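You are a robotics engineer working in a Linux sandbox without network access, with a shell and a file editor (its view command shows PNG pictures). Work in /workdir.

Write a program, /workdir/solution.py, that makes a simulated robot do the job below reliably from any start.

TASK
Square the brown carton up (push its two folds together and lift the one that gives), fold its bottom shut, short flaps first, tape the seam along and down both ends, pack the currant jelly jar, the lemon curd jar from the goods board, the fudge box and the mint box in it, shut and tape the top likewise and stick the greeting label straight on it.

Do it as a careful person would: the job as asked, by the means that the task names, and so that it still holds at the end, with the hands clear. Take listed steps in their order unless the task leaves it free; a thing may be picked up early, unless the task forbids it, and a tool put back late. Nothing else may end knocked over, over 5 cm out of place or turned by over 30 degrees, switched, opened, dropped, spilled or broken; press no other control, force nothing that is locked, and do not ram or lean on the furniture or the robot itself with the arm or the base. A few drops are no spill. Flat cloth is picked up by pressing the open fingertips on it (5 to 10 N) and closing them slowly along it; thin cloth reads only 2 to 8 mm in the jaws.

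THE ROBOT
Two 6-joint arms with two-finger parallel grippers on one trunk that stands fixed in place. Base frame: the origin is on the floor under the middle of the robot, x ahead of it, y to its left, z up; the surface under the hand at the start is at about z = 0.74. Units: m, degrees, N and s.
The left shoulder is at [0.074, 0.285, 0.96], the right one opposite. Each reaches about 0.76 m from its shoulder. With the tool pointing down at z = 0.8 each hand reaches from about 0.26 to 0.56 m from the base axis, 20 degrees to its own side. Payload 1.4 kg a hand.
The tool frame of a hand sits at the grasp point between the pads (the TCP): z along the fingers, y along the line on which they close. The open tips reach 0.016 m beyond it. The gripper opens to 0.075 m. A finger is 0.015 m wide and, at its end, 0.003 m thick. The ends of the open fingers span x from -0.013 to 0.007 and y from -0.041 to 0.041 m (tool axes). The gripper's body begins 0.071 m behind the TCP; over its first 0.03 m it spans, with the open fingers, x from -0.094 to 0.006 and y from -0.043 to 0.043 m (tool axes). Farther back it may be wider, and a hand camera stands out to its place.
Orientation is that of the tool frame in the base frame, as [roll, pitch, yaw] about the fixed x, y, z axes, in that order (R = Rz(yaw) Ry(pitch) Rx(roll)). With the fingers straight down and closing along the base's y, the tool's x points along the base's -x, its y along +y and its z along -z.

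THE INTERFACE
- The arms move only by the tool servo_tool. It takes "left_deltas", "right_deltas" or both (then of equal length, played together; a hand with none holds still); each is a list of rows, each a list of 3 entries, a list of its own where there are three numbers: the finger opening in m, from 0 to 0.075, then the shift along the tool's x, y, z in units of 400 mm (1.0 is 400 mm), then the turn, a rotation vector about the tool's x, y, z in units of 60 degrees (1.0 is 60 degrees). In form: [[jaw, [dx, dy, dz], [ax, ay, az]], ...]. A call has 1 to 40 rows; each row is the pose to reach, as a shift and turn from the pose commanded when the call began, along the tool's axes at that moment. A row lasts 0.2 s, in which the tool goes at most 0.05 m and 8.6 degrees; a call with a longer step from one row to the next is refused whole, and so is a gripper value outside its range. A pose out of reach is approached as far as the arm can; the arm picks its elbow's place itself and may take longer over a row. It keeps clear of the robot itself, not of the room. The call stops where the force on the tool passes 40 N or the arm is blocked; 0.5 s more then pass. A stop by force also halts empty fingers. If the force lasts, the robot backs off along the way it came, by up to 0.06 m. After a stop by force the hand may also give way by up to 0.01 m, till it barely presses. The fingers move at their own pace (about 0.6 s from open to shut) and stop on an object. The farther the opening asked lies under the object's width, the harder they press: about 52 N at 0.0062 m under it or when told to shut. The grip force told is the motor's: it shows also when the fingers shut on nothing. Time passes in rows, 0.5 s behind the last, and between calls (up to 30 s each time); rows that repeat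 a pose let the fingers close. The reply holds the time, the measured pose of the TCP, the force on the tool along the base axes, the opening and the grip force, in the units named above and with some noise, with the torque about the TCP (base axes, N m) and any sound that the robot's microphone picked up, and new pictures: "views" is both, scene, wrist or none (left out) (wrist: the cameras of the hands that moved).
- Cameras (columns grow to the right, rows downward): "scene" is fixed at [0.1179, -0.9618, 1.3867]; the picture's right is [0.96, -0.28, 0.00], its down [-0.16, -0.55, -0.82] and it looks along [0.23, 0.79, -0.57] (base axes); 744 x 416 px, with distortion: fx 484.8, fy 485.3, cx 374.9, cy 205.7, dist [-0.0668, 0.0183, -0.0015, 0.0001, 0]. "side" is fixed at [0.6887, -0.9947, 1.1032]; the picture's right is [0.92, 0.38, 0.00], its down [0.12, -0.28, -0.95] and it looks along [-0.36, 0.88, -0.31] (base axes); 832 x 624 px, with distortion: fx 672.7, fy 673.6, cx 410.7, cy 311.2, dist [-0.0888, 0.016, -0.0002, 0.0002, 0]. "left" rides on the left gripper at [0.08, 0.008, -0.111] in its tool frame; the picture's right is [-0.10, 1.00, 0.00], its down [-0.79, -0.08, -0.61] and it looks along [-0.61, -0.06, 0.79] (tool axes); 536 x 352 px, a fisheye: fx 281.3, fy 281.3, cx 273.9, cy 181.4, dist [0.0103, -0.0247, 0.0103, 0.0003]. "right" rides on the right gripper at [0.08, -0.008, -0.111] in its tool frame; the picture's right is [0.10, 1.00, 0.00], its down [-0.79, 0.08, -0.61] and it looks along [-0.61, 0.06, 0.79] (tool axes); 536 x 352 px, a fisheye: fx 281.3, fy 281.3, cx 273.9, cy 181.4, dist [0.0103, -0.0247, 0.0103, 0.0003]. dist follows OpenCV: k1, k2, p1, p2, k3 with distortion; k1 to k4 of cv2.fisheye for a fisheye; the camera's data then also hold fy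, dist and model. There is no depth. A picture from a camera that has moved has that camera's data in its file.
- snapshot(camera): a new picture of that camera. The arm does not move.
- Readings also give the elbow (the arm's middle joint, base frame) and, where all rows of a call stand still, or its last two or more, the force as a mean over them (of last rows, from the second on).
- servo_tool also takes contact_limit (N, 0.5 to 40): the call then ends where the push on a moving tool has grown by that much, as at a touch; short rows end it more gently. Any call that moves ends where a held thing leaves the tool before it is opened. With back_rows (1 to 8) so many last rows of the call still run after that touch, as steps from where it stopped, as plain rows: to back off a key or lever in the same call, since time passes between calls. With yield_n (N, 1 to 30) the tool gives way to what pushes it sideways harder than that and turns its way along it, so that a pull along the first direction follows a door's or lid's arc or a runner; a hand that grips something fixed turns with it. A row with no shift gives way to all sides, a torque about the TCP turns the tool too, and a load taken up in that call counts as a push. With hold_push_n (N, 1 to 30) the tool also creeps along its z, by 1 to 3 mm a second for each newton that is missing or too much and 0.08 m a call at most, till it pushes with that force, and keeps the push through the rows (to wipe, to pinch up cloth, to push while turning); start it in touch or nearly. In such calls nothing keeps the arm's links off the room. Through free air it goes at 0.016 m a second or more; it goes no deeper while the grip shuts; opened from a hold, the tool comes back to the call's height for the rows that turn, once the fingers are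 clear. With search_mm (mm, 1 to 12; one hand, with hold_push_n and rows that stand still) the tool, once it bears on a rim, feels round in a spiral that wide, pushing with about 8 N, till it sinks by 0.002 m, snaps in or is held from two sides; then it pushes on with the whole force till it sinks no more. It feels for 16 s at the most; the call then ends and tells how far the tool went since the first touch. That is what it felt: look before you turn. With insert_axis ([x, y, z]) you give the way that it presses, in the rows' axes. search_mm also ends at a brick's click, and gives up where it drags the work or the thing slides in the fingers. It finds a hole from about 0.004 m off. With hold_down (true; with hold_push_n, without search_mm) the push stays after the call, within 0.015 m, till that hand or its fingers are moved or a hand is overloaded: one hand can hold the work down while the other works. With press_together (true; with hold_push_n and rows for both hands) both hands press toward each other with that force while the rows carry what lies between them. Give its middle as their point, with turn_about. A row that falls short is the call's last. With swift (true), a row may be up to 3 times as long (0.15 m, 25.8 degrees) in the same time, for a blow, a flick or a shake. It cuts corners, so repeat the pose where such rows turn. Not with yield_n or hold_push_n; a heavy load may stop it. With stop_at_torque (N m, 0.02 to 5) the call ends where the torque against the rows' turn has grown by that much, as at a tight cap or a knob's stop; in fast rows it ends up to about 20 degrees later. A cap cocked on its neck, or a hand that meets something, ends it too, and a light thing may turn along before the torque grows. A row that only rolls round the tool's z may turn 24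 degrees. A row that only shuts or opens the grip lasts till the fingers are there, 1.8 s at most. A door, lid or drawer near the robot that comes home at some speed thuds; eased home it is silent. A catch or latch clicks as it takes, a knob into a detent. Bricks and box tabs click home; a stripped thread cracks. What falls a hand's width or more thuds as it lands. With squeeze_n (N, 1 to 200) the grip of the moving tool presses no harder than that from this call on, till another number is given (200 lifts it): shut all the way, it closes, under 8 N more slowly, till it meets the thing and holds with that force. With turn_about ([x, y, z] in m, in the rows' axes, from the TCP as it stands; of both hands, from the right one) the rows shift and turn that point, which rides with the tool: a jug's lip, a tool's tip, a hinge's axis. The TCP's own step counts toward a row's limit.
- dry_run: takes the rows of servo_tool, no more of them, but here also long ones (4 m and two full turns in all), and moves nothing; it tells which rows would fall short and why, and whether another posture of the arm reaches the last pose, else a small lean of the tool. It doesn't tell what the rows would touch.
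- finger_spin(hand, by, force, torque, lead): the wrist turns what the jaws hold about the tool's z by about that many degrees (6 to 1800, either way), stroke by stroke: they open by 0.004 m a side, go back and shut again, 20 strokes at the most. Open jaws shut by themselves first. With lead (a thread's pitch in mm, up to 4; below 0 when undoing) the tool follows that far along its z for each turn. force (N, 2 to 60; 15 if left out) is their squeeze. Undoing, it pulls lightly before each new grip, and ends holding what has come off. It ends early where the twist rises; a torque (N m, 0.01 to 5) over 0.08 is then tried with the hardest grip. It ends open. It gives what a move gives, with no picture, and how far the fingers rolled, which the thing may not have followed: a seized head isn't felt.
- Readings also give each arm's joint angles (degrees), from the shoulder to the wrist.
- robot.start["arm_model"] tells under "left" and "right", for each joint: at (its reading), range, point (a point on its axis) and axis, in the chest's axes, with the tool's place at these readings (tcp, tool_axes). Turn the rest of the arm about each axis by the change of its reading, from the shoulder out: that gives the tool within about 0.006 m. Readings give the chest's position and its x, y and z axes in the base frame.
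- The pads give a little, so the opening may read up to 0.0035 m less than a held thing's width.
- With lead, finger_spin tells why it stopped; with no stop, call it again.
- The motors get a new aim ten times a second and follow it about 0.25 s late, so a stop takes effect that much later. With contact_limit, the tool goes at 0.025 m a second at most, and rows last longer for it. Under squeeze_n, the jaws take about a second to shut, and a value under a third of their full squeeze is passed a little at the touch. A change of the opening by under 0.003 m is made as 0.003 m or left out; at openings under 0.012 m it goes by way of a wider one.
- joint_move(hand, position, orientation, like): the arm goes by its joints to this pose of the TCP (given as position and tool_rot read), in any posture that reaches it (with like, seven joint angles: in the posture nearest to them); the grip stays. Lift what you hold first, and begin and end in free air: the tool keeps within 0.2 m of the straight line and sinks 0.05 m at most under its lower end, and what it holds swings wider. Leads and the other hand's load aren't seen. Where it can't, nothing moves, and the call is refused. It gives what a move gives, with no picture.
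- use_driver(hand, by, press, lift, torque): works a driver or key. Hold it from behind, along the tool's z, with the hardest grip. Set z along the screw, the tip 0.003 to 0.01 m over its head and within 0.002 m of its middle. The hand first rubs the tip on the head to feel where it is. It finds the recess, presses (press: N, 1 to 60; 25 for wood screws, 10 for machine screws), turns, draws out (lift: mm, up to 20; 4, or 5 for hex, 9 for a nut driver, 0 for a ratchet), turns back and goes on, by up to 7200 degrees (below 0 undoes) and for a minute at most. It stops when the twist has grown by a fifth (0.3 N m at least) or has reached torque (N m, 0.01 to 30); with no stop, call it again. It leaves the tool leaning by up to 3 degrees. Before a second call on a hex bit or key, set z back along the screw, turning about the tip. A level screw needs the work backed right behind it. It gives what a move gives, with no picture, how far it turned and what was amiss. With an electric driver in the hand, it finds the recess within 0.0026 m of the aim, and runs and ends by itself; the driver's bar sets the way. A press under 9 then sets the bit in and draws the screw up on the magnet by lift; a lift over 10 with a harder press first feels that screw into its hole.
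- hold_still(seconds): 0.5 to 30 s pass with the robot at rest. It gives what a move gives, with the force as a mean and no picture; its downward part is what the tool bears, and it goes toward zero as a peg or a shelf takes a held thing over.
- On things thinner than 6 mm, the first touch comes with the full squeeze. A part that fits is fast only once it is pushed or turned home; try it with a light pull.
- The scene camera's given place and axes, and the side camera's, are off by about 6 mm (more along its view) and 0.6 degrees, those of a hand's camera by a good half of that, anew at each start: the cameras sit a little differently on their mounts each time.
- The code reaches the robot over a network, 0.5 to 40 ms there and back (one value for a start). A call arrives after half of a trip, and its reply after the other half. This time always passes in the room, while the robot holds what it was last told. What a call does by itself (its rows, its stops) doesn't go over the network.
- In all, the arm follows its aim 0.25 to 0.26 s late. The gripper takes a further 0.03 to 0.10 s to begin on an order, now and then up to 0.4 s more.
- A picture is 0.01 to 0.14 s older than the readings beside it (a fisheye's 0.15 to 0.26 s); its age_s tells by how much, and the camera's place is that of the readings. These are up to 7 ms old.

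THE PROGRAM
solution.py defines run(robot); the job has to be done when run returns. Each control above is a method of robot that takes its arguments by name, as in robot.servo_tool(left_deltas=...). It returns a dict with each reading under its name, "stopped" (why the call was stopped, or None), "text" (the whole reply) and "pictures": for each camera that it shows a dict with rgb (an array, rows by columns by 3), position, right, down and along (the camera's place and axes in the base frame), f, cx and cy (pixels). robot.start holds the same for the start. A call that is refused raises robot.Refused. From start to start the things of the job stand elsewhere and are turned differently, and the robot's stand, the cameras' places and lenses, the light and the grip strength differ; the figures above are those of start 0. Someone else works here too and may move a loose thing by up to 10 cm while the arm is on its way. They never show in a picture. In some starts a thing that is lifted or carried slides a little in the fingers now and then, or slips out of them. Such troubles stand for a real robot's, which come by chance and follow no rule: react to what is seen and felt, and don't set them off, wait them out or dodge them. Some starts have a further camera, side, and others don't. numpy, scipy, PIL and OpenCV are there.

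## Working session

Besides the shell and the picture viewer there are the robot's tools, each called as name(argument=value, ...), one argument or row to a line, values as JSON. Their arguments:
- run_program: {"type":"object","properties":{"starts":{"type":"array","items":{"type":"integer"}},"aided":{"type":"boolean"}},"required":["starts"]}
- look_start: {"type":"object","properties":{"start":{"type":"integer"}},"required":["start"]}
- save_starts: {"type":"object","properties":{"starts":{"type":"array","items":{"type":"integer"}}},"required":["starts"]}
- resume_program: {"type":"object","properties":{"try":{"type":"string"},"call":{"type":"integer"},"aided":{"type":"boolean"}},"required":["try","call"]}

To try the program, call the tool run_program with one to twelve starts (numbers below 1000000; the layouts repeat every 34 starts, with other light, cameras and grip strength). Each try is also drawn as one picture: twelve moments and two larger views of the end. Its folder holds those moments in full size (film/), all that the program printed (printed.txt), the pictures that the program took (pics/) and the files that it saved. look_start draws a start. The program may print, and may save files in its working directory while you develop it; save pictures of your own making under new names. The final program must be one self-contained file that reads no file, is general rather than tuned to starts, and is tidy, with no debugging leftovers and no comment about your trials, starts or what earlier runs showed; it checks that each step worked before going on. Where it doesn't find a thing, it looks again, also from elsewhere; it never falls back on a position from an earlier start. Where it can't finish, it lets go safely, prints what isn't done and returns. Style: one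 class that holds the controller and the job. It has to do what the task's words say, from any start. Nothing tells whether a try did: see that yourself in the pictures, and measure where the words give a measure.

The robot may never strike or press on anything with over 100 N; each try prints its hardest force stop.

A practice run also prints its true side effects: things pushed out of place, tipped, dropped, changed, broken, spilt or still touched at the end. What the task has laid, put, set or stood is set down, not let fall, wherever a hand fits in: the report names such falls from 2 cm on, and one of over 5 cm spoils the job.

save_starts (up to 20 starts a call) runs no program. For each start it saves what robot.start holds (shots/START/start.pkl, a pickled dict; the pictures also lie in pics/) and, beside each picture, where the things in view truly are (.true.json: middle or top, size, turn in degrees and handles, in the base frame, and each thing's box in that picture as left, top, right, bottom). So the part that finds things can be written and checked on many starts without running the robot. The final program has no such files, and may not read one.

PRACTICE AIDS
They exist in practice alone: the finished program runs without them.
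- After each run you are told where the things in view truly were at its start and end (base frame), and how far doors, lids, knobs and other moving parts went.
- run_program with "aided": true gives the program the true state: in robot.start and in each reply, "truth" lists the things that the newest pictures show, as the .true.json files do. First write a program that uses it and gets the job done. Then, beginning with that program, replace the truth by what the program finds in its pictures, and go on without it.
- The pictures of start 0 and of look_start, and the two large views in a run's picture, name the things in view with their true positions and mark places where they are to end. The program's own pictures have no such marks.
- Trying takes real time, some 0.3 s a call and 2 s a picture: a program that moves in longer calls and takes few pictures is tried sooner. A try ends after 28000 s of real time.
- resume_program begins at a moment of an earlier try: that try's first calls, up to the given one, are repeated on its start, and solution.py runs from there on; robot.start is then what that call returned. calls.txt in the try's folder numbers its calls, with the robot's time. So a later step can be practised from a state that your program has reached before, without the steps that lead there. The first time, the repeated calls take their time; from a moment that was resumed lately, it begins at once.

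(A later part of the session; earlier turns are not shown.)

```bash
cd /workdir; cat src/20_move.py src/30_cam.py src/40_cal.py src/99_tail.py
```

```text
    # ------------------------------------------------------------------ motion

    def command(self, hand, q):
        """The pose to send so that the soft arm comes to rest at the true joint angles q."""
        q = (q - self.offset[hand] - self.give(hand, q) + self.trim[hand] + JOINT_LAG * self.sense[hand]
             + self.burden(hand, q) / JOINT_STIFFNESS)
        q = np.clip(q, JOINT_RANGE[:, 0] + 0.01, JOINT_RANGE[:, 1] - 0.01)
        return inverse(self.stand[hand]) @ self.forward(hand, q)

    def play(self, paths, hold=0, push=None, **options):
        """Run joint paths of equal length, a row for each entry; False if the robot stopped short.

        push gives for each hand the force (N) that it is to exert by the end, or a list of forces along the way.
        """
        rows = {}
        for hand, path in paths.items():
            rows[hand], last = [], self.goal[hand]
            forces = np.vstack([self.push[hand], (push or {}).get(hand, self.push[hand])])
            for k, q in enumerate(list(path) + [path[-1]] * hold):
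                at = (len(forces) - 1) * (k + 1) / len(path)
                self.push[hand] = np.array([np.interp(at, np.arange(len(forces)), part) for part in forces.T])
                self.sense[hand] = np.clip(self.sense[hand] + (q - last) / JOINT_LAG, -1, 1)
                rows[hand].append(self.command(hand, q))
                last = q
        if not self.send(rows, **options):
            return False
        for hand, path in paths.items():
            self.goal[hand] = path[-1]
        return True

    def send(self, rows, **options):
        rows = self.thinned(rows)
        count = len(next(iter(rows.values())))
        size = -(-count // -(-count // 40))
        for first in range(0, count, size):
            deltas = {}
            for hand, poses in rows.items():
                local = inverse(self.sent[hand]) @ np.array(poses[first:first + size])
                deltas[hand + "_deltas"] = [
                    [float(self.jaw[hand]), (t[:3, 3] / 0.4).tolist(), (np.degrees(rotvec(t[:3, :3])) / 60).tolist()]
                    for t in local]
            self.reply = self.robot.servo_tool(**deltas, **options)
            if self.reply["stopped"] or "out of reach" in self.reply["text"]:
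                self.resync(HANDS if self.reply["stopped"] else rows)
                return False
            for hand in rows:
                self.sent[hand] = rows[hand][first:first + size][-1]
        return True

    def thinned(self, rows):
        """The same rows with more put in wherever a step is longer than the robot takes."""
        out = {hand: [] for hand in rows}
        last = {hand: self.sent[hand] for hand in rows}
        for step in zip(*rows.values()):
            step = dict(zip(rows, step))
            count = max(self.row_count(last[hand], step[hand], 0.245, 42) for hand in rows)
            for hand in rows:
                out[hand] += [blend(last[hand], step[hand], (i + 1) / count) for i in range(count)]
            last = step
        return out

    @staticmethod
    def row_count(a, b, speed, turn_speed):
        shift = np.linalg.norm(b[:3, 3] - a[:3, 3]) / speed
        turn = np.degrees(np.linalg.norm(rotvec(b[:3, :3] @ a[:3, :3].T))) / turn_speed
        return max(1, int(np.ceil(max(shift, turn) / 0.2 - 1e-6)))

    def resync(self, hands):
        """After a stop the robot's aim is about where the arm stands."""
        for hand in hands:
            self.push[hand] = np.zeros(3)
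            self.sent[hand], self.goal[hand] = self.read_pose(hand), self.joints(hand)
            self.trim[hand], self.sense[hand] = np.zeros(6), np.zeros(6)

    def line(self, left=None, right=None, speed=0.1, turn_speed=35, **options):
        """Move through tool poses in straight pieces; given both, the hands keep in step."""
        stops = {h: np.reshape(p, (-1, 4, 4)) for h, p in zip(HANDS, (left, right)) if p is not None}
        paths, last = {h: [] for h in stops}, {h: self.aimed(h) for h in stops}
        for step in zip(*stops.values()):
            step = dict(zip(stops, step))
            count = max(self.row_count(last[h], step[h], speed, turn_speed) for h in stops)
            for h in stops:
                q, margin = self.solve(h, np.array([blend(last[h], step[h], (i + 1) / count) for i in range(count)]))
                if margin.min() < -6:
                    raise Unfinished(f"a place is out of the {h} arm's reach")
                paths[h] += list(q)
            last = step
        return self.play(paths, **options)

    def sweep(self, corners, speed=0.22, **options):
        """Move one or both arms through joint-space corners."""
        paths = {}
        for hand, points in corners.items():
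            q = np.vstack([np.linspace(a, b, 30)[1:] for a, b in zip(points, points[1:])])
            q = np.vstack([points[0], q])
            tools = self.forward(hand, q)
            shift = np.linalg.norm(np.diff(tools[:, :3, 3], axis=0), axis=1) / speed
            turn = np.linalg.norm(rotvec(tools[1:, :3, :3] @ np.swapaxes(tools[:-1, :3, :3], 1, 2)), axis=1) / 0.68
            paths[hand] = (q, np.r_[0, np.cumsum(np.maximum(shift, turn) + 1e-9)])
        count = int(max(clock[-1] for _, clock in paths.values()) / 0.2) + 1
        return self.play({hand: np.array([np.interp(np.linspace(0, clock[-1], count + 1)[1:], clock, q[:, j])
                                          for j in range(6)]).T for hand, (q, clock) in paths.items()}, **options)

    def go(self, hand, tool, jaw=None, speed=0.22, hold=0, **options):
        """Bring a hand to a pose by a way that keeps clear of all obstacles."""
        target, margin = self.solve(hand, tool)
        if margin < -2:
            raise Unfinished(f"a place is out of the {hand} arm's reach")
        widest = self.jaw[hand] if jaw is None else max(jaw, self.jaw[hand])
        corners = self.route(hand, target, jaw=widest, **options)
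        self.jaw[hand] = self.jaw[hand] if jaw is None else jaw
        self.trim[hand] = np.zeros(6)
        if not self.sweep({hand: corners}, speed, hold=hold):
            raise Unfinished(f"the {hand} arm was stopped on its way")

    def settle(self, *hands, within=0.002, tries=2):
        """Shake the joints' friction out of free hands until they stand where they were asked to."""
        for attempt in range(tries):
            off = [h for h in hands if np.linalg.norm(self.miss(h)) > within]
            if not off:
                return
            rows = {}
            for hand in off:
                self.trim[hand] += 0.6 * (self.goal[hand] - self.joints(hand)) * (attempt > 0)
                way = np.where(self.sense[hand] < 0, -1, 1)
                self.sense[hand] = np.zeros(6)
                rows[hand] = [self.command(hand, self.goal[hand] - size * way * JOINT_LAG)
                              for size in (2.3, -2.3, 1.8, -1.5, 1.2, -1.0, 0)]
            self.send(rows)

    def lean(self, rows=4, **push):
        """Let standing hands exert forces."""
        return self.play({hand: [self.goal[hand]] * rows for hand in push}, push=push)

    def miss(self, hand):
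        """How far the tool stands from where it was asked to."""
        return self.tool(hand)[:3, 3] - self.aimed(hand)[:3, 3]

    def grip(self, hand, jaw, rows=4, **options):
        self.jaw[hand] = jaw
        self.play({hand: [self.goal[hand]]}, hold=rows - 1, **options)
        return self.width(hand)

    # ------------------------------------------------------------------ cameras

    def view(self, name, picture):
        """A picture with its lens and its true pose as far as that is known."""
        axes = np.array([picture["right"], picture["down"], picture["along"]]).T
        given = pose(picture["position"], Rotation.from_matrix(axes).as_matrix())
        view = SimpleNamespace(
            name=name, rgb=picture["rgb"], mask=None, fisheye=picture.get("model") == "fisheye",
            focal=np.array([picture["f"], picture.get("fy", picture["f"])]),
            centre=np.array([picture["cx"], picture["cy"]]), lens=np.array(picture.get("dist", [0] * 5), float),
            read={h: self.joints(h) - self.offset[h] for h in HANDS}, jaw={h: self.width(h) for h in HANDS})
        if name in HANDS:
            self.mount.setdefault(name, inverse(self.read_pose(name)) @ given)
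        else:
            self.fixed.setdefault(name, given)
        return self.located(view)

    def located(self, view):
        name = view.name
        if name in HANDS:
            view.frame = self.forward(name, view.read[name] + self.offset[name]) @ self.mount[name]
        else:
            view.frame = self.fixed[name]
        return view

    def snap(self, name):
        return self.view(name, self.robot.snapshot(camera=name)["pictures"][name])

    @staticmethod
    def project(view, points):
        """Pixels of base-frame points."""
        p = (np.asarray(points, float) - view.frame[:3, 3]) @ view.frame[:3, :3]
        k = view.lens
        if view.fisheye:
            r = np.hypot(p[..., 0], p[..., 1]) + 1e-12
            t = np.minimum(np.arctan2(r, p[..., 2]), 1.5)
            xy = p[..., :2] * (t * np.polyval([k[3], k[2], k[1], k[0], 1], t * t) / r)[..., None]
        else:
            x, y = np.moveaxis(p[..., :2] / np.maximum(p[..., 2:], 1e-3), -1, 0)
            r2 = np.minimum(x * x + y * y, 2)
            gain = np.polyval([k[4], k[1], k[0], 1], r2)
            xy = np.stack([x * gain + 2 * k[2] * x * y + k[3] * (r2 + 2 * x * x),
                           y * gain + k[2] * (r2 + 2 * y * y) + 2 * k[3] * x * y], -1)
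        return xy * view.focal + view.centre

    @staticmethod
    def rays(view, pixels):
        """Base-frame directions of pixels."""
        matrix = np.array([[view.focal[0], 0, view.centre[0]], [0, view.focal[1], view.centre[1]], [0, 0, 1]])
        undistort = cv2.fisheye.undistortPoints if view.fisheye else cv2.undistortPoints
        xy = undistort(np.asarray(pixels, float).reshape(-1, 1, 2), matrix, view.lens).reshape(-1, 2)
        return unit(np.c_[xy, np.ones(len(xy))]) @ view.frame[:3, :3].T

    def on_level(self, view, pixels, z):
        """Where the rays of pixels meet the level z."""
        rays = self.rays(view, pixels)
        return view.frame[:3, 3] + rays * ((z - view.frame[2, 3]) / np.minimum(rays[:, 2], -1e-3))[:, None]

    def unhidden(self, view):
        """Mask of the pixels that show neither the robot's arms nor the lens's dark corners."""
        mask = np.ones(view.rgb.shape[:2], np.uint8)
        for hand in HANDS:
            load, self.load[hand] = self.load[hand], None
            centres, radii = self.arm_balls(hand, view.read[hand] + self.offset[hand], view.jaw[hand])
            self.load[hand] = load
            away = centres - view.frame[:3, 3]
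            far = np.linalg.norm(away, axis=1)
            seen = (away @ view.frame[:3, 2] > 0.25 * far) & (far > 0.075)
            grow = 0.004 if hand == view.name else 0.012
            for (u, v), r in zip(self.project(view, centres[seen]), (1.25 * radii[seen] + grow) / far[seen]):
                cv2.circle(mask, (int(u), int(v)), int(r * view.focal[0]), 0, -1)
        if view.fisheye:
            v, u = np.indices(mask.shape)
            mask[np.hypot(u - view.centre[0], v - view.centre[1]) > 1.03 * view.focal[0]] = 0
        return mask

    def resample(self, view, points, image=None):
        """The picture's values at a grid of base-frame points, and where these are in plain view."""
        if view.mask is None:
            view.mask = self.unhidden(view)
        uv = self.project(view, points).astype(np.float32)
        ahead = (points - view.frame[:3, 3]) @ view.frame[:3, 2] > 0.01
        values = cv2.remap(view.rgb if image is None else image, uv[..., 0], uv[..., 1], cv2.INTER_LINEAR,
                           borderMode=cv2.BORDER_REPLICATE)
        return values, (cv2.remap(view.mask, uv[..., 0], uv[..., 1], cv2.INTER_NEAREST) > 0) & ahead

    @staticmethod
    def grid(frame, x_range, y_range, step):
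        """Points of a frame's xy plane; rows run along its x, columns along its y."""
        x, y = np.meshgrid(np.arange(*x_range, step), np.arange(*y_range, step), indexing="ij")
        return place(frame, np.stack([x, y, 0 * x], -1))

    # ------------------------------------------------------------------ calibration

    def survey(self):
        """Pictures of the table from both hands in many postures."""
        views = [self.view(name, picture) for name, picture in self.reply["pictures"].items()]
        unseen = [block(pose([0.6, 0, TABLE]), [0.9, 2, 0.21]), block(pose([0.8, 0, 0.9]), [0.4, 2, 0.3])]
        for hand in HANDS[::-1]:
            self.go(hand, self.forward(hand, np.radians(SURVEY[hand][0])), OPEN, extra=unseen)
        for postures in zip(*SURVEY.values()):
            if not self.sweep({h: [self.goal[h], np.radians(q)] for h, q in zip(HANDS, postures)}, hold=3):
                raise Unfinished("an arm was stopped while looking round")
            views += [self.snap(hand) for hand in HANDS]
        return views

    def features(self, view):
        """Corner features of a picture as taken and as flattened onto the table: (rays, descriptors) each."""
        grey = cv2.cvtColor(view.rgb, cv2.COLOR_RGB2GRAY)
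        sift, step = cv2.SIFT_create(1500, contrastThreshold=0.02), 0.0015
        points = self.grid(pose(TABLE * UP), (0.15, 1.0), (-0.8, 0.5), step)
        flat, seen = self.resample(view, points, grey)
        seen &= unit(points - view.frame[:3, 3])[..., 2] < -0.45
        flat = np.log(flat.astype(np.float32) + 15)
        flat = cv2.GaussianBlur(flat, (0, 0), 0.8) - cv2.GaussianBlur(flat, (0, 0), 8)
        flat = np.clip(128 + 45 * flat / (np.sqrt(cv2.GaussianBlur(flat * flat, (0, 0), 12)) + 0.01), 0, 255)
        found = []
        for image, mask in ((grey, view.mask), (flat.astype(np.uint8), seen.astype(np.uint8))):
            keys, descriptors = sift.detectAndCompute(image, cv2.erode(mask, np.ones((7, 7))))
            if len(keys) < 3:
                found.append(None)
                continue
            uv = np.array([key.pt for key in keys]) - 0.25
            rays = self.rays(view, uv) if image is grey else unit(
                points[0, 0] + np.c_[uv[:, 1], uv[:, 0], 0 * uv[:, 0]] * step - view.frame[:3, 3])
            found.append((rays @ view.frame[:3, :3], descriptors))
        return found

    def matches(self, views):
        """The view and the ray (camera axes) of every feature, and the pairs of features that look alike."""
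        owners, rays, kinds, count = [], [], ([], []), 0
        for k, view in enumerate(views):
            for kind, found in zip(kinds, self.features(view)):
                if found is not None:
                    kind.append((view.frame[:3, 3], count, found[1]))
                    owners += [k] * len(found[0])
                    rays.append(found[0])
                    count += len(found[0])
        pairs = []
        for kind in kinds:
            for (here, first, a), (there, second, b) in itertools.combinations(kind, 2):
                if np.linalg.norm(here - there) > 0.03:
                    unlike = 1 - unit(a) @ unit(b).T
                    best, runner_up = np.partition(unlike, 1, axis=1)[:, :2].T
                    sure = np.flatnonzero(best < 0.52 * runner_up)
                    pairs.append(np.c_[first + sure, second + unlike[sure].argmin(1)])
        return np.array(owners), np.vstack(rays), np.vstack(pairs)

    @staticmethod
    def crossing(origins, rays, track):
        """For each track the point nearest to all its rays."""
        across = np.eye(3) - rays[:, :, None] * rays[:, None]
        weight = np.ones(len(track))
        for _ in range(2):
            part = across * weight[:, None, None]
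            normal, target = np.zeros((track.max() + 1, 3, 3)), np.zeros((track.max() + 1, 3, 1))
            np.add.at(normal, track, part)
            np.add.at(target, track, part @ origins[..., None])
            points = np.linalg.solve(normal + 1e-7 * np.eye(3), target)[..., 0]
            to = points[track] - origins
            weight = 1 / ((to * to).sum(1) + 0.01) / (1 + ((unit(to) - rays) ** 2).sum(1) / 0.004 ** 2)
        return points

    @staticmethod
    def on_table(points, sure):
        """Which points lie in the lowest well-filled plane near the table's height."""
        near = sure & (np.abs(points - [0.55, -0.2, TABLE]) < [0.35, 0.6, 0.04]).all(1)
        if near.sum() < 30:
            raise Unfinished("the table's grain is not seen")
        flat = np.c_[points[:, :2], np.ones(len(points))]
        triples = np.random.default_rng(0).choice(np.flatnonzero(near), (600, 3))
        planes = (np.linalg.pinv(flat[triples]) @ points[triples, 2:])[..., 0]
        above = points[near, 2:] - flat[near] @ planes.T
        best = planes[((np.abs(above) < 0.0012).sum(0) - (above < -0.004).sum(0)).argmax()]
        return near & (np.abs(points[:, 2] - flat @ best) < 0.002)

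    def bundle(self, frames, owner, local, track, scale, level):
        """Normal equations for the cameras' shifts and turns with the points eliminated, the points and misses."""
        origins, rays = frames[owner, :3, 3], (frames[owner, :3, :3] @ local[..., None])[..., 0]
        points = self.crossing(origins, rays, track)
        to = points[track] - origins
        far = np.linalg.norm(to, axis=1)[:, None, None] + 1e-6
        miss = to / far[:, 0] - rays
        angle = np.linalg.norm(miss, axis=1)
        weight = (far > 0.08) / (1 + (angle[:, None, None] / scale) ** 2) / (0.4 * scale)
        by_point = weight * (np.eye(3) - rays[:, :, None] * rays[:, None]) / far
        slopes = np.concatenate([by_point, -by_point, weight * np.cross(np.eye(3), rays[:, None]),
                                 weight * miss[..., None]], 2)
        products = np.swapaxes(slopes, 1, 2) @ slopes
        per_point, per_view = np.zeros((len(points), 3, 10)), np.zeros((len(frames), 6, 10))
        np.add.at(per_point, track, products[:, :3])
        np.add.at(per_view, owner, products[:, 3:9])
        per_point[:, :, :3] += 0.01 * np.eye(3)
        sure = np.linalg.inv(per_point[:, :, :3])[:, 2, 2] < 0.002 ** 2
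        if level:
            flat = self.on_table(points, sure)
            firmness = 20 / flat.sum() / 0.001 ** 2
            per_point[flat, 2, 2] += firmness
            per_point[flat, 2, 9] += firmness * (points[flat, 2] - TABLE)
        root = np.linalg.cholesky(np.linalg.inv(per_point[:, :, :3]))
        rows, columns = np.broadcast_arrays(6 * owner[:, None, None] + np.arange(6)[:, None],
                                            3 * track[:, None, None] + np.arange(3))
        link = sparse.csr_matrix(((products[:, 3:9, :3] @ root[track]).ravel(), (rows.ravel(), columns.ravel())),
                                 shape=(6 * len(frames), 3 * len(points)))
        normal = block_diag(*per_view[:, :, 3:9]) - (link @ link.T).toarray()
        slope = per_view[:, :, 9].ravel() - link @ (np.swapaxes(root, 1, 2) @ per_point[:, :, 9:]).ravel()
        return normal, slope, points[sure], angle

    def calibrate(self, views):
        """Fit joint offsets, arm stands, camera mounts and fixed cameras to what the pictures share."""
        owner, local, pairs = self.matches(views)
        mount, fixed = dict(self.mount), dict(self.fixed)
        arm = np.r_[np.radians([1.5, 0.6, 0.6, 3, 3, 4]), [0.01] * 3, [0.015] * 3, [0.003, 0.003, 0.006], [0.005] * 3]
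        spread = np.r_[arm, arm, np.tile([0.008, 0.008, 0.015, 0.012, 0.012, 0.012], len(fixed)),
                       np.tile([0.0007] * 3 + [0.002] * 3, len(views))]
        names = np.array([view.name for view in views])

        def adopt(x):
            values = (x * spread).reshape(-1, 6)
            moves, frames = pose(values[:, :3], rotation(values[:, 3:])), np.zeros((len(views), 4, 4))
            for k, hand in enumerate(HANDS):
                foot = pose(self.base[hand] + 0.9 * UP)
                self.offset[hand], self.stand[hand] = values[3 * k], foot @ moves[3 * k + 1] @ inverse(foot)
                self.mount[hand] = mount[hand] @ moves[3 * k + 2]
                read = np.array([view.read[hand] for view in views if view.name == hand])
                frames[names == hand] = self.forward(hand, read + self.offset[hand]) @ self.mount[hand]
            for name, move in zip(fixed, moves[6:]):
                frames[names == name] = self.fixed[name] = fixed[name] @ move
            return frames @ moves[6 + len(fixed):]

        x = np.zeros(len(spread))
        for step, scale in enumerate(np.r_[np.geomspace(0.12, 0.004, 11), [0.003] * 4]):
            nudged = np.array([adopt(x + 0.001 * e) for e in np.eye(len(x))])
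            frames = adopt(x)
            turns = rotvec((nudged[..., :3, :3] @ np.swapaxes(frames[:, :3, :3], 1, 2)).reshape(-1, 3, 3))
            slopes = 1000 * np.concatenate([(nudged - frames)[..., :3, 3], turns.reshape(len(x), -1, 3)], 2)
            slopes = slopes.reshape(len(x), -1)
            seen, track = pairs.ravel(), np.repeat(np.arange(len(pairs)), 2)
            normal, slope, points, angle = self.bundle(frames, owner[seen], local[seen], track, scale, False)
            if scale < 0.0035:
                good = pairs[angle.reshape(-1, 2).max(1) < 0.003]
                links = sparse.coo_matrix((np.ones(len(good)), good.T), shape=(len(owner),) * 2)
                seen = np.unique(good)
                track = np.unique(sparse.csgraph.connected_components(links, False)[1][seen], return_inverse=True)[1]
                normal, slope, points, angle = self.bundle(frames, owner[seen], local[seen], track, scale, step > 11)
            x -= np.linalg.solve(slopes @ normal @ slopes.T + np.eye(len(x)), slopes @ slope + x)
        for view, frame in zip(views, adopt(x)):
            view.frame, view.mask = frame, None
        self.shared = np.bincount(owner[seen][angle < 0.002], minlength=len(views))
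        self.fit = x
        return points

def run(robot):
    CartonPacker(robot).run()
```

```bash
cd /workdir; cat dev/exp.py; cat dev/lay.py; cat solution.py; cat dev/build.py; cat dev/dry.py
```

```text
"development harness: logs calls, checkpoints state, prints truth"
import os,sys,pickle,subprocess
exec(open('/workdir/dev/build.py').read().replace('len(sys.argv)>1','False'))
from packer import *
np.set_printoptions(precision=4,suppress=True,linewidth=170)
HZ=dict(front=.051,back=.051,left=.047,right=.047)
CACHE={}
class Proxy:
    def __init__(s,robot,n=0): s.r=robot;s.start=robot.start;s.Refused=getattr(robot,'Refused',Exception);s.n=n;s.truth={}
    def __getattr__(s,k):
        if k.startswith('__'):raise AttributeError(k)
        def f(**kw):
            r=getattr(s.r,k)(**kw);s.n+=1
            if r.get('truth'):s.truth={t['name']:t for t in r['truth']}
            ex=[l for l in r['text'].split('\n') if l and not l.startswith(('time','left_','right_','chest','left joints allow','right joints allow','truth','taken','stops so far','stopped in'))]
            if ex or r['stopped']:print(f'   [{s.n}]',r['stopped'],ex)
            return r
        return f
class Fake:
    def __init__(s,n): s.start=pickle.load(open(f'/workdir/shots/{n}/start.pkl','rb'))
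class X(CartonPacker):
    def __init__(s,robot,ck=None):
        super().__init__(Proxy(robot))
        if ck:
            d=pickle.load(open('/workdir/runs/'+ck+'.pkl','rb'));s.robot.n=d.pop('n');s.robot.truth=d.pop('truth',{});d['obstacles'].update(s.obstacles);s.__dict__.update(d)
        else:
            s.robot.truth={t['name']:t for t in robot.start.get('truth',[])}
    def ck(s,name):
        d={k:v for k,v in s.__dict__.items() if k not in('robot','box')};d['n']=s.robot.n;d['truth']=s.robot.truth
        pickle.dump(d,open(name+'.pkl','wb'));print('CK',name,'call',s.robot.n,'t',s.reply['time'])
    def rep(s,tag='',hs=HANDS):
        o=f"[{s.robot.n}] {s.reply['time']:.0f}s {tag}"
        for h in hs:
            T=s.tool(h);A=s.aimed(h);t=place(T,[0,0,TIP])
            o+=f" |{h[0]} tip{t.round(3)} e{((t-place(A,[0,0,TIP]))*1000).round(0)} r{np.degrees(rotvec(T[:3,:3]@A[:3,:3].T)).round(0)} F{np.round(s.reply[h+'_ft_force'])} w{s.width(h)*1000:.1f}"
        print(o.replace('. ',' ').replace('.]',']').replace('  ',' ').replace('  ',' '))
    def state(s,c='scene'):
        v=s.snap(c);o=''
        for n,t in sorted(s.robot.truth.items()):
            if n=='brown carton':o=f"C{t['centre']} yaw{t['yaw']} tilt{t['tilt']} "+o
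            elif 'now' in t:o+=' '+''.join(w[0] if w!='back' else 'K' for w in n.split()[2:])+f"={t['now']:.0f}"
            elif 'gun' in n:o+=f" gun{t['centre']} {t['yaw']} {t['tilt']}"
        print('     ',o);return v
    def cheat(s,n):
        import json,glob
        C=pickle.load(open('/workdir/tmp/cheat.pkl','rb'))[n]
        for h in HANDS:s.offset[h],s.stand[h],s.mount[h]=C[h];s.goal[h]=s.joints(h)
        s.fixed={k:C[k] for k in('scene','side')}
        T={}
        for f in glob.glob(f'/workdir/shots/{n}/pics/*.true.json'):T.update({t['name']:t for t in json.load(open(f))['things']})
        for k,t in T.items():
            if 'jar' in k or 'box' in k or 'board' in k:s.obstacles['goods '+k]=block(pose(t['centre'],spin(2,t['yaw'])),t['size'],.027 if 'jar' in k else 0)
        t=T['greeting label'];s.obstacles['feeder']=block(pose(np.r_[t['centre'][:2],.777],spin(2,t['yaw']))@pose([0,.02,0]),[.12,.15,.08])
        c=s.view('scene',s.robot.start['pictures']['scene'])
        hsv=cv2.cvtColor(c.rgb,cv2.COLOR_RGB2HSV);m=(((hsv[...,0]<6)|(hsv[...,0]>174))&(hsv[...,1]>120)).astype(np.uint8)
        k,l,st,ce=cv2.connectedComponentsWithStats(m);P=[s.on_level(c,ce[i],.795)[0] for i in range(1,k) if st[i,4]>400]
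        s.hub=max([p for p in P if p[1]<-.3],key=lambda p:p[0]);s.obstacles['gun']=block(pose(np.r_[s.hub[:2],.77]),[.11,.11,.06],.055)
        s.T=T;return T
    def best(s,h,pts,ok=lambda R:True,cost=lambda R:0,jaw=0,skip=2,**k):
        "orientation that reaches all tip points with most room"
        g=np.array(np.meshgrid(np.arange(-180,180,15),np.arange(0,100,7.5),np.arange(-180,180,10),indexing='ij')).reshape(3,-1)
        R=attitude(*g);R=R[np.broadcast_to(ok(R),len(R))]
        T=np.stack([tip_at(p,R) for p in pts],1);i,wv=s.choose(h,T,cost(R),jaw=jaw,skip=skip,**k)
        print('best',h,'x',R[i][:,0].round(2),'z',R[i][:,2].round(2),round(wv,4),np.degrees(s.solve(h,T[i,0])[0]).round());return R[i]
    def frame(s):
        c=s.robot.truth.get('brown carton',s.T['brown carton']);a=np.radians(c['yaw']);u=np.array([np.cos(a),np.sin(a),0]);return u,np.cross(UP,u),np.r_[c['centre'][:2],.74]
    def gunframe(s):
        t=s.robot.truth['red tape gun'];return pose(t['centre'],spin(2,t['yaw']))@pose([.0333,.006,0])
    def takegun(s,G,mass=.4):
        s.inhand=inverse(s.tool('right'))@G
        balls=np.array([(0,0,0,.06),(.06,-.035,0,.03),(.11,-.059,.013,.015),(.11,-.059,-.013,.015),(-.12,-.023,0,.02),(-.15,-.023,0,.02),(-.175,-.023,0,.02)])
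        balls[:,:3]=place(s.inhand,balls[:,:3]);s.load['right']=SimpleNamespace(mass=mass,centre=place(s.inhand,[-.01,-.015,0]),balls=balls);s.obstacles.pop('gun',0)
    def roller(s,p,n,m,phi):
        "tool pose with roller centre at p"
        n,m=np.array(n,float),np.array(m,float);c,k=np.cos(np.radians(phi)),np.sin(np.radians(phi))
        return pose(p,np.stack([c*n+k*m,k*n-c*m,np.cross(m,n)],1))@pose([-.11,.059,0])@inverse(s.inhand)
    def torques(s,h):
        q=s.solve(h,s.stand[h]@s.sent[h])[0]-s.solve(h,s.stand[h]@s.read_pose(h))[0];return q*JOINT_STIFFNESS
    def rr(s,tag=''):
        f=lambda T:place(T@s.inhand,[.11,-.059,0]);p=f(s.tool('right'))
        print(f"[{s.robot.n}] {s.reply['time']:.0f}s",tag,'roller',p.round(3),'e',((p-f(s.aimed('right')))*1e3).round(),'r',np.degrees(rotvec(s.tool('right')[:3,:3]@s.aimed('right')[:3,:3].T)).round(),'F',np.round(s.reply['right_ft_force']),'w',s.width('right'))
    def low(s,R,jaw):
        "tool point of the lower finger's inner tip edge"
        return np.array([0,-np.sign(R[2,1])*jaw/2,TIP])
    def at(s,p,R,pt): return pose(p-R@pt,R)
    def cartonballs(s,B,tool):
        p=np.array([(x,y,z,.012) for x in(-.095,0,.095) for y in(-.065,0,.065) for z in(-.116,-.04,.04,.116) if x or y])
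        p[:,:3]=place(inverse(tool)@B,p[:,:3]);return SimpleNamespace(mass=.15,centre=(inverse(tool)@B)[:3,3],balls=p)
    def sides(s,B,shear=0):
        "frames of the four walls: origin middle, x along the wall, y outward, z toward the top"
        d=spin(2,shear)@EY;out={}
        for name,c,n,L in(('front',.0767*d,EY,.21),('back',-.0767*d,-EY,.21),('right',.1062*EX,spin(2,shear)@EX,.15),('left',-.1062*EX,-spin(2,shear)@EX,.15)):
            out[name]=(B@pose(c,np.stack([np.cross(n,UP),n,UP],1)),L)
        return out
    def plates(s,B,shear=0,ang={}):
        for k in[k for k in s.obstacles if k.startswith('c ')]:del s.obstacles[k]
        for name,(F,L) in s.sides(B,shear).items():
            s.obstacles['c wall '+name]=block(F,[L,.0035,.101])
            for end,sg in(('top',1),('bottom',-1)):
                s.obstacles[f'c {end} {name}']=block(F@pose([0,0,sg*HZ[name]],spin(0,sg*ang.get(end+' '+name,0)))@pose([0,0,sg*.038]),[L-.004,.0035,.076])
    def box(s):
        "carton frame and shear from the truth"
        t=s.robot.truth;P=lambda n:np.array(t['brown carton'+n]['centre'])
        c=t['brown carton'];ax={}
        walls={k:P(n) for k,n in(('front',''),('back',' back wall'),('left',' left wall'),('right',' right wall')) if 'brown carton'+n in t}
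        a=[t[k]['now'] if 'back' not in k else 180-t[k]['now'] for k in t if k.endswith('wall')];sh=90-a[0] if a else s.shear
        A,Bp=[],[];S=s.sides(np.eye(4),sh)
        for k,(F,L) in S.items():
            if k in walls:A.append(F[:3,3]);Bp.append(walls[k])
            for e,sg in(('top',1),('bottom',-1)):
                f=t.get(f'brown carton {k} {e} flap')
                if f:A.append(place(F,[0,0,sg*HZ[k]]));Bp.append(f['pivot']);A.append(place(F@pose([0,0,sg*HZ[k]],spin(0,sg*f['now'])),[0,0,sg*.038]));Bp.append(f['centre'])
        A,Bp=np.array(A),np.array(Bp);R=Rotation.align_vectors(Bp-Bp.mean(0),A-A.mean(0))[0].as_matrix()
        s.B=pose(Bp.mean(0)-R@A.mean(0),R);s.shear=sh
        s.ang={**getattr(s,'ang',{}),**{f'{k.split()[3]} {k.split()[2]}':v['now'] for k,v in t.items() if k.endswith('flap')}}
        s.plates(s.B,sh,s.ang);print('box',s.B[:3,3].round(3),'x',s.B[:3,0].round(2),'z',s.B[:3,2].round(2),'shear',round(sh,1),'res',np.abs(place(s.B,A)-Bp).max().round(4));return s.B
    def regrip(s,ends,end='bottom',hands=HANDS):
        "carry the carton by a flap to the best of the given poses [(pose,cost)]"
        B=s.B;S=s.sides(B,s.shear);sg=1 if end=='top' else -1;res=[]
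        for hand in hands:
          for flap,(F,L) in S.items():
            g=[(x,th,fl) for x in np.linspace(-L/2+.02,L/2-.02,7) for th in range(-70,71,10) for fl in(1,-1)]
            G=inverse(B)@F@np.array([pose([x,0,sg*.113],aim(-sg*np.cos(np.radians(th))*UP+np.sin(np.radians(th))*EX,fl*EX)) for x,th,fl in g])
            T0=B@G;q,m=s.solve(hand,np.stack([shifted(T0,-.04*T0[:,:3,2]),T0],1));c=s.clearance(hand,q,other=False,jaw=.03,ignore=[f'c {end} '+flap]).min(1);m=m.min(1)
            for E,cost in ends:
                m2=s.solve(hand,np.stack([E@G,shifted(E@G,.02*UP)],1))[1].min(1);v=np.minimum.reduce([m,m2,c*1e3,m*0+15]);i=np.argmax(v-.02*np.abs(np.array(g)[:,0])*1e3)
                res.append((v[i]-cost,hand,flap,g[i],G[i],E))
        v,hand,flap,g,G,E=max(res,key=lambda r:r[0]);print('regrip',round(v),hand,flap,np.round(g,3),heading(E[:3,0]))
        T=B@G;z=T[:3,2]
        s.go(hand,shifted(T,-.04*z),.03);s.settle(hand);s.line(**{hand:T},speed=.05);s.settle(hand);s.grip(hand,0);s.rep('gripped',[hand]);s.state('side')
        for k in[k for k in s.obstacles if k.startswith('c ')]:del s.obstacles[k]
        s.load[hand]=s.cartonballs(B,T)
        s.line(**{hand:shifted(T,.04*UP)},speed=.05);s.rep('up',[hand]);s.state('side')
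        F=E@G;s.go(hand,shifted(F,.02*UP),speed=.15);s.rep('over',[hand]);s.state('side');s.box()
        for k in[k for k in s.obstacles if k.startswith('c ')]:del s.obstacles[k]
        s.line(**{hand:F},speed=.03);s.load[hand]=None;s.grip(hand,.03);s.line(**{hand:shifted(F,-.045*F[:3,2])});s.state('side');s.box()
    def lathe_plan(s,Bs,right,left,at=0.0,verbose=True,drv='left',tail='right'):
        "two-hand pinch along carton poses; returns worth, tool paths and contact normals"
        S=s.sides(np.eye(4),s.shear);keep=dict(s.obstacles);K=len(Bs);t=np.linspace(0,1,K)
        for k in[k for k in s.obstacles if k.startswith('c ')]:del s.obstacles[k]
        solid=[[block(B@F,[L,.0035,.256]) for F,L in S.values()] for B in Bs]
        FR,FL=S[right][0],S[left][0]
        g=np.array(np.meshgrid(np.arange(0,360,15),np.arange(-50,51,12.5),np.arange(-50,51,12.5),indexing='ij')).reshape(3,-1)
        beta=g[1][:,None]+(g[2]-g[1])[:,None]*t
        R=spin(1,g[0])[:,None]@spin(0,90)@spin(1,beta)
        pt=np.stack([np.where(beta>0,-.005,.006)*np.minimum(abs(beta)/10,1),0*beta,0*beta+TIP],-1)
        TR=np.array(Bs)@FR@pose([0,.00175,at]-np.einsum('okij,okj->oki',R,pt),R)
        def pick(hand,T,jaw,cost):
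            q,m=s.solve(hand,T);m=m.min(1)-500*(np.abs(np.diff(q,axis=1)).max((1,2))>1.5);k=np.argsort(cost-np.minimum(m,20))[:300]
            c=np.min([s.clearance(hand,q[k,j],jaw=jaw,skip=6,other=False,extra=solid[j]) for j in range(K)],0)*1e3
            c2=np.min([s.clearance(hand,q[k,j],jaw=jaw,skip=14,other=False,extra=solid[j]) for j in range(K)],0)*1e3
            v=np.minimum.reduce([m[k],c2,c*3+6,c*0+20])-cost[k];i=np.argmax(v);return k[i],v[i],m[k[i]],c[i],c2[i]
        i,*vr=pick(drv,TR,.075,.03*abs(g[1]-g[2])+.01*(abs(g[1])+abs(g[2])))
        nL=np.array([(B@FL)[:3,1] for B in Bs]);pL=np.array([place(B@FL,[0,.00175,at]) for B in Bs])
        h=np.array(np.meshgrid(np.arange(0,181,15),np.arange(30,91,10),np.arange(-180,180,30),[0,1],indexing='ij')).reshape(4,-1)
        hd=np.unwrap(np.arctan2(nL[:,1],nL[:,0]));RL=attitude(h[0][:,None]+h[3][:,None]*np.degrees(hd-hd[0]),h[1][:,None]+0*t,h[2][:,None]+0*t)
        TL=tip_at(pL+.003*nL,RL);cost=8*(1+np.einsum('oki,ki->ok',RL[...,2],nL).max(1))
        j,*vl=pick(tail,TL,0,cost);s.obstacles=keep
        if verbose:print('lathe R',g[:,i],np.round(vr),'L',h[:,j],np.round(vl))
        return min(vr[0],vl[0]),TL[j],TR[i],pL,np.array([place(B@FR,[0,.00175,at]) for B in Bs])
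    def turnpath(s,B0,axis,angle,yaw,xy,top,z1,K=7):
        "lift, turn about a carton axis while yawing, set down"
        out=[B0]
        for t in np.linspace(0,1,K):
            R=spin(2,yaw*t)@B0[:3,:3]@rotation(np.radians(angle*t)*np.array(axis));c=B0[:3,3]+(np.r_[xy,0]-B0[:3,3])*t
            low=(np.abs(R[2])*[.115,.077,.128]).sum();out.append(pose([c[0],c[1],max(.74+low+top,0)],R))
        return out+[pose(np.r_[xy,z1],R)]
    def lathe(s,Bs,a,c,at=0.0,F=4,cam='side'):
        v,TR,TL,pR,pL=s.lathe_plan(Bs,a,c,at);n=unit(pL-pR)
        s.go('left',shifted(TL[0],.015*n[0]),OPEN);s.go('right',shifted(TR[0],-.015*n[0]),0);s.settle(*HANDS)
        s.line(TL[0],TR[0],speed=.02);s.lean(left=-F*n[0],right=F*n[0]);s.rep('pinch');s.state(cam);s.ck('pinch')
        for i,j in((1,2),(2,4),(4,len(Bs)-3),(len(Bs)-3,len(Bs)-1),(len(Bs)-1,len(Bs))):
            if j<=i:continue
            s.line(TL[i:j],TR[i:j],speed=.04,turn_speed=20,push={'left':-F*n[i:j]+.7*UP,'right':F*n[i:j]+.7*UP});s.rep(j);s.state(cam)
            s.box();print('   want',Bs[j-1][:3,3].round(3),np.degrees(rotvec(s.B[:3,:3]@Bs[j-1][:3,:3].T)).round())
        s.lean(left=0*UP,right=0*UP);s.line(shifted(TL[-1],.025*n[-1]),shifted(TR[-1],-.025*n[-1]),speed=.04);s.state(cam);s.box()
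    def clear(s):
        for k in[k for k in s.obstacles if k.startswith('c ')]:del s.obstacles[k]
    def flapframe(s,end,name,a):
        "origin hinge middle, x along hinge, y outward normal, z along the flap"
        F,L=s.sides(s.B,s.shear)[name]
        if end=='bottom':F=F@pose(matrix=spin(1,180))
        return F@pose([0,0,HZ[name]],spin(0,a))
    def foldplan(s,hand,end,name,angles,r=.06,xs=(-.04,-.02,0,.02,.04),other=False,ignore=(),verbose=True):
        g=np.array(np.meshgrid(np.arange(-180,180,20),np.arange(0,61,10),np.arange(-180,180,20),xs,indexing='ij')).reshape(4,-1)
        R=attitude(*g[:3]);r=np.broadcast_to(r,len(angles));Fs=[s.flapframe(end,name,a) for a in angles]
        T=np.stack([tip_at(place(F,np.c_[g[3],0*g[3]+.005,0*g[3]+k]),R) for F,k in zip(Fs,r)],1)
        q,m=s.solve(hand,T);m=m.min(1);k=np.flatnonzero((m>3)&(np.abs(np.diff(q,axis=1)).max((1,2))<1.5));k=k[np.argsort(-m[k])][:1500]
        c=np.min([s.clearance(hand,q[k,j],jaw=0,skip=14,other=other,ignore=[f'c {end} {name}',*ignore],extra=[block(F@pose([0,0,.037]),[.15,.0035,.075])]) for j,F in enumerate(Fs)],0)*1e3
        v=np.minimum(np.minimum(m[k],20),c*2)-abs(g[3][k])*50+.02*c;i=k[np.argmax(v)]
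        if verbose:print('fold',hand,name,g[:,i],'m',m[i].round(),'c',c[np.argmax(v)].round(),'x',R[i][:,0].round(2),'z',R[i][:,2].round(2))
        return lambda a,rr=r[0],out=0:tip_at(place(s.flapframe(end,name,a),[g[3][i],.005+out,rr]),R[i])
    def gripplan(s,end,name,angles,hands=HANDS,depth=.02,other=False,verbose=True):
        L=.15 if name in('left','right') else .21;res=[]
        g=np.array(np.meshgrid(np.linspace(-L/2+.015,L/2-.015,9),np.arange(-60,61,10),[1,-1],indexing='ij')).reshape(3,-1);th=np.radians(g[1])[:,None]
        G=tip_at(np.c_[g[0],0*g[0],0*g[0]+.075-depth],aim(-np.cos(th)*UP+np.sin(th)*EX,g[2][:,None]*EX))
        T=np.stack([s.flapframe(end,name,a)@G for a in angles],1)
        for h in hands:
            q,m=s.solve(h,T);m=m.min(1);c=s.clearance(h,q,jaw=.004,other=other,ignore=[f'c {end} {name}']).min(1)*1e3
            v=np.minimum(m,c);i=np.argmax(v);res.append((v[i],h,G[i]))
            if verbose:print('grip',name,h,g[:,i],m[i].round(),c[i].round())
        return max(res,key=lambda r:r[0])
    def creasepose(s,g,a,mid=55,jaw=.03):
        "tool pose in the frame of the upright flap; g=(x,theta0,flip,theta1,gamma1)"
        t=np.clip((a-mid)/30,0,1);R=spin(0,min(a,mid)*(1-t)+g[4]*t)@spin(1,g[1]*(1-t)+g[3]*t)@spin(2,90-90*g[2])@DOWN
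        p=np.stack([g[0],0*g[0]+.002*(a>mid),0*g[0]+np.interp(a,[mid,125],[.056,.052])],-1)@spin(0,a).T
        return pose(p-np.einsum('...ij,...j->...i',R,np.stack([0*g[2],g[2]*jaw/2*(a>mid),0*g[2]+TIP],-1)),R)
    def creaseplan(s,end,name,hands=HANDS,mid=55,last=122,other=False,verbose=True,jaw=.03):
        L=.15 if name in('left','right') else .21;F=lambda a:s.flapframe(end,name,a);ig=[f'c {end} {name}']
        key=(end,name,mid,last,tuple(round(s.ang.get(f'{end} {k}',0),-1) for k in('left','right','front','back')))
        if key not in CACHE:
            g=np.array(np.meshgrid(np.linspace(-L/2+.015,L/2-.015,9),np.arange(-60,61,10),[1,-1],np.arange(-40,41,10),[-20,-5,10,25],indexing='ij')).reshape(5,-1);g=g[:,abs(g[1]-g[3])<=30]
            T=np.stack([s.creasepose(g,a,mid) for a in(0,mid/2,mid,mid+1,mid+15,min(mid+30,last),last)],1);T=np.concatenate([shifted(T[:,:1],-.03*T[:,:1,:3,2]),T],1)
            bl=s.hand_balls(jaw)[4:];W=F(0)@T;P=np.einsum('okij,nj->okni',W[...,:3,:3],bl[:,:3])+W[:,:,None,:3,3]
            c=np.min([(s.distance(P,o)-bl[:,3]).min((1,2)) for n,o in s.obstacles.items() if n.startswith('c ') and n not in ig],0)*1e3
            CACHE[key]=(g[:,c>0],T[c>0],c[c>0])
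        g,T,c=CACHE[key];res=[]
        for h in hands:
            q,m=s.solve(h,F(0)@T);m=m.min(1);v=np.minimum(np.minimum(m,c),15)+.02*(np.minimum(m,30)+c)-.02*abs(g[1]-g[3])
            k=np.argsort(-v)[:30];v=np.minimum(v[k],s.clearance(h,q[k],jaw=jaw,skip=14,other=other,ignore=ig).min(1)*1e3+3);i=k[v.argmax()];res.append((v.max(),h,g[:,i],m[i],c[i]))
        v,h,gi,m,c=max(res,key=lambda r:r[0])
        if verbose:print('crease',name,h,gi,np.round([v,m,c]))
        return SimpleNamespace(v=v,hand=h,g=gi,G=s.creasepose(gi,0),F=F,sy=gi[2],jaw=jaw,mid=mid,last=last,roll=lambda a:F(0)@s.creasepose(gi,a,mid))
    def bend(s,p,to,cam='side',press=7,a0=0):
        h=p.hand;T=p.F(a0)@p.G
        s.go(h,shifted(T,-.03*T[:3,2]),.03);s.settle(h);s.line(**{h:T},speed=.05);s.grip(h,0)
        s.bearing[h]=place(inverse(p.G),[0,0,0]);s.lean(**{h:-press*UP})
        for a in to:
            s.line(**{h:[p.F(x)@p.G for x in np.linspace(a0,a,5)[1:]]},speed=.05,turn_speed=25);a0=a;s.rep(a,[h]);s.state(cam)
    def rollover(s,p,F=6,wait=15,cam='side',leave=True):
        h=p.hand;s.jaw[h]=p.jaw;s.bearing[h]=np.array([0,p.sy*p.jaw/2,TIP]);inw=-p.F(0)[:3,1]
        s.line(**{h:p.roll(p.mid+2)},speed=.03,hold=2,push={h:-F*UP+inw})
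        s.line(**{h:[p.roll(k) for k in np.linspace(p.mid,p.last,8)[1:]]},speed=.04,turn_speed=25,hold=1,push={h:-F*UP});s.rep(p.last,[h])
        if wait:s.robot.hold_still(seconds=wait)
        s.state(cam)
        if leave:
            s.line(**{h:[p.roll(k) for k in(p.last-17,max(p.last-37,p.mid+2))]+[shifted(p.roll(max(p.last-37,p.mid+20)),.03*UP),shifted(p.roll(max(p.last-37,p.mid+20)),.05*UP-.02*p.roll(85)[:3,2])]},speed=.06,push={h:[0*UP]*3});s.bearing[h]=TIP*UP;s.state(cam);s.box()
    def sideplan(s,end,name,angles,hands=HANDS,other=False,verbose=True):
        "grip near a corner of the flap, also from the side"
        L=.15 if name in('left','right') else .21;res=[]
        g=np.array(np.meshgrid([-1,1],np.arange(0,101,10),[1,-1],[.045,.055],indexing='ij')).reshape(4,-1);th=np.radians(g[1]*g[0])[:,None]
        G=tip_at(np.c_[-g[0]*(L/2-.022),0*g[0],g[3]],aim(-np.cos(th)*UP+np.sin(th)*EX,g[2][:,None]*(np.cos(th)*EX+np.sin(th)*UP)))
        T=np.stack([s.flapframe(end,name,a)@G for a in angles],1);T=np.concatenate([shifted(T[:,:1],-.035*T[:,:1,:3,2]),T],1)
        for h in hands:
            q,m=s.solve(h,T);m=m.min(1)-500*(np.abs(np.diff(q,axis=1)).max((1,2))>1.5);c=s.clearance(h,q,jaw=.004,other=other,ignore=[f'c {end} {name}']).min(1)*1e3
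            v=np.minimum(np.minimum(m,c*2+4),20)+.01*m;i=np.argmax(v);res.append(SimpleNamespace(v=v[i],hand=h,G=G[i],F=lambda a:s.flapframe(end,name,a)))
            if verbose:print('side',name,h,g[:,i],m[i].round(),c[i].round())
        return max(res,key=lambda r:r.v)
    def pickgun(s,G,g):
        T=G@g;s.obstacles.pop('gun',0);up=shifted(T,-.06*T[:3,2]);s.obstacles['gun']=block(G@pose([-.03,-.02,0]),[.33,.12,.055])
        s.go('right',up,.05);s.settle('right');s.line(right=T,speed=.06);s.settle('right');s.grip('right',0);s.takegun(G,.46);s.load['right'].mass=0;s.rep('gun',['right'])
        s.load['right'].mass=.46;s.line(right=shifted(T,.04*UP),speed=.05,hold=1)
    def putgun(s,G):
        T=G@inverse(s.inhand);s.go('right',shifted(T,.03*UP),speed=.15);s.line(right=shifted(T,.003*UP),speed=.03);s.load['right']=None;s.line(right=T,hold=2);s.grip('right',.05);s.line(right=shifted(T,-.06*T[:3,2]))
        s.obstacles['gun']=block(G@pose([-.03,-.02,0]),[.33,.12,.055])
    def rl(s,tag=''):
        "roller in carton terms: along, across, height over the top"
        m=s.B[:3,0];c=place(s.B,[0,0,.0528*np.sign(s.B[2,2])]);A=np.stack([m,np.cross(UP,m),UP]);p=place(s.tool('right')@s.inhand,[.11,-.059,0])
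        F=A@np.array(s.reply['right_ft_force']);print(f"[{s.robot.n}]",tag,(A@(p-c)*1e3).round(),'F',F.round())
    def pinchplan(s,hand,pts,n,other=False):
        "constant orientation that presses along n at all points"
        g=np.array(np.meshgrid(np.arange(-180,180,10),np.arange(30,75,7.5),np.arange(-180,180,15),indexing='ij')).reshape(3,-1);R=attitude(*g);R=R[R[...,2]@n>.45]
        T=np.stack([tip_at(p,R) for p in pts],1);wall=block(pose(np.mean(pts,0)+.1*n,aim(UP,n)),[.2,.4,.45])
        i,v=s.choose(hand,T,.01*(1-R[...,2]@n),enough=.012,jaw=0,skip=14,other=other,extra=[wall]);print('pinch',hand,round(v,4),'x',R[i][:,0].round(2),'z',R[i][:,2].round(2),s.solve(hand,T[i])[1].round())
        return R[i]
import json,glob,numpy as np
def truth(s):
    T={}
    for f in glob.glob(f'/workdir/shots/{s}/pics/*.true.json'):T.update({t['name']:t for t in json.load(open(f))['things']})
    return T
if __name__=='__main__':
  for s in range(34):
    T=truth(s);g=lambda n:(f"{T[n]['centre'][0]:.2f} {T[n]['centre'][1]:5.2f} {T[n]['yaw']:5.0f}" if n in T else ' '*16)
    print(f'{s:2d}',g('brown carton'),'|',g('goods board'),'|',g('red tape gun'),'|',g('greeting label'),[k for k in T if not any(w in k for w in('carton','jar','box','goods','gun','label'))])
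import sys;sys.path.insert(0,'/workdir/dev')
from exp import *
def run(robot):
    b=X(robot);T=dict(b.robot.truth);snap=b.snap
    def snap2(n):
        v=snap(n);T.update(b.robot.truth);return v
    b.snap=snap2;V=b.survey();del b.snap
    V+=[b.snap('scene')];b.V=V;b.T=T;b.ck('survey')
import glob,sys
s=''.join(open(f).read() for f in sorted(glob.glob('/workdir/src/*.py')))
open('/workdir/dev/packer.py','w').write(s)
if len(sys.argv)>1: open('/workdir/solution.py','w').write(s)
"run solution.py against an ideal robot that follows its commands (no contacts): catches planning errors offline"
import sys;sys.path.insert(0,'/workdir/dev')
from exp import *
import runpy,os
class Dry(Fake):
    class Refused(Exception):pass
    def __init__(s,n):
        super().__init__(n);s.r=dict(s.start);s.r['stopped']=None;s.r['text']=''
    def servo_tool(s,**k):
        s.r=dict(s.r)
        for h in HANDS:
            rows=k.get(h+'_deltas')
            if not rows:continue
            T=pose(s.r[h+'_position'],Rotation.from_euler('xyz',s.r[h+'_tool_rot'],degrees=True).as_matrix())@pose(np.array(rows[-1][1])*.4,rotation(np.radians(rows[-1][2])*60))
            s.r[h+'_position']=T[:3,3];s.r[h+'_tool_rot']=Rotation.from_matrix(T[:3,:3]).as_euler('xyz',degrees=True);s.r[h+'_width']=rows[-1][0];n=len(rows)
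        s.r['time']+=n*.2+.5;return s.r
    def snapshot(s,camera):return s.r
    def hold_still(s,seconds):return s.r
f='/workdir/solution.py'
D=Dry(int(sys.argv[1]))
if len(sys.argv)>2:D.r=D.start=dict(pickle.load(open('/workdir/runs/'+sys.argv[2]+'.pkl','rb'))['reply'],pictures=D.r['pictures'])
os.chdir('/workdir/tmp');runpy.run_path(f)['run'](D)
```

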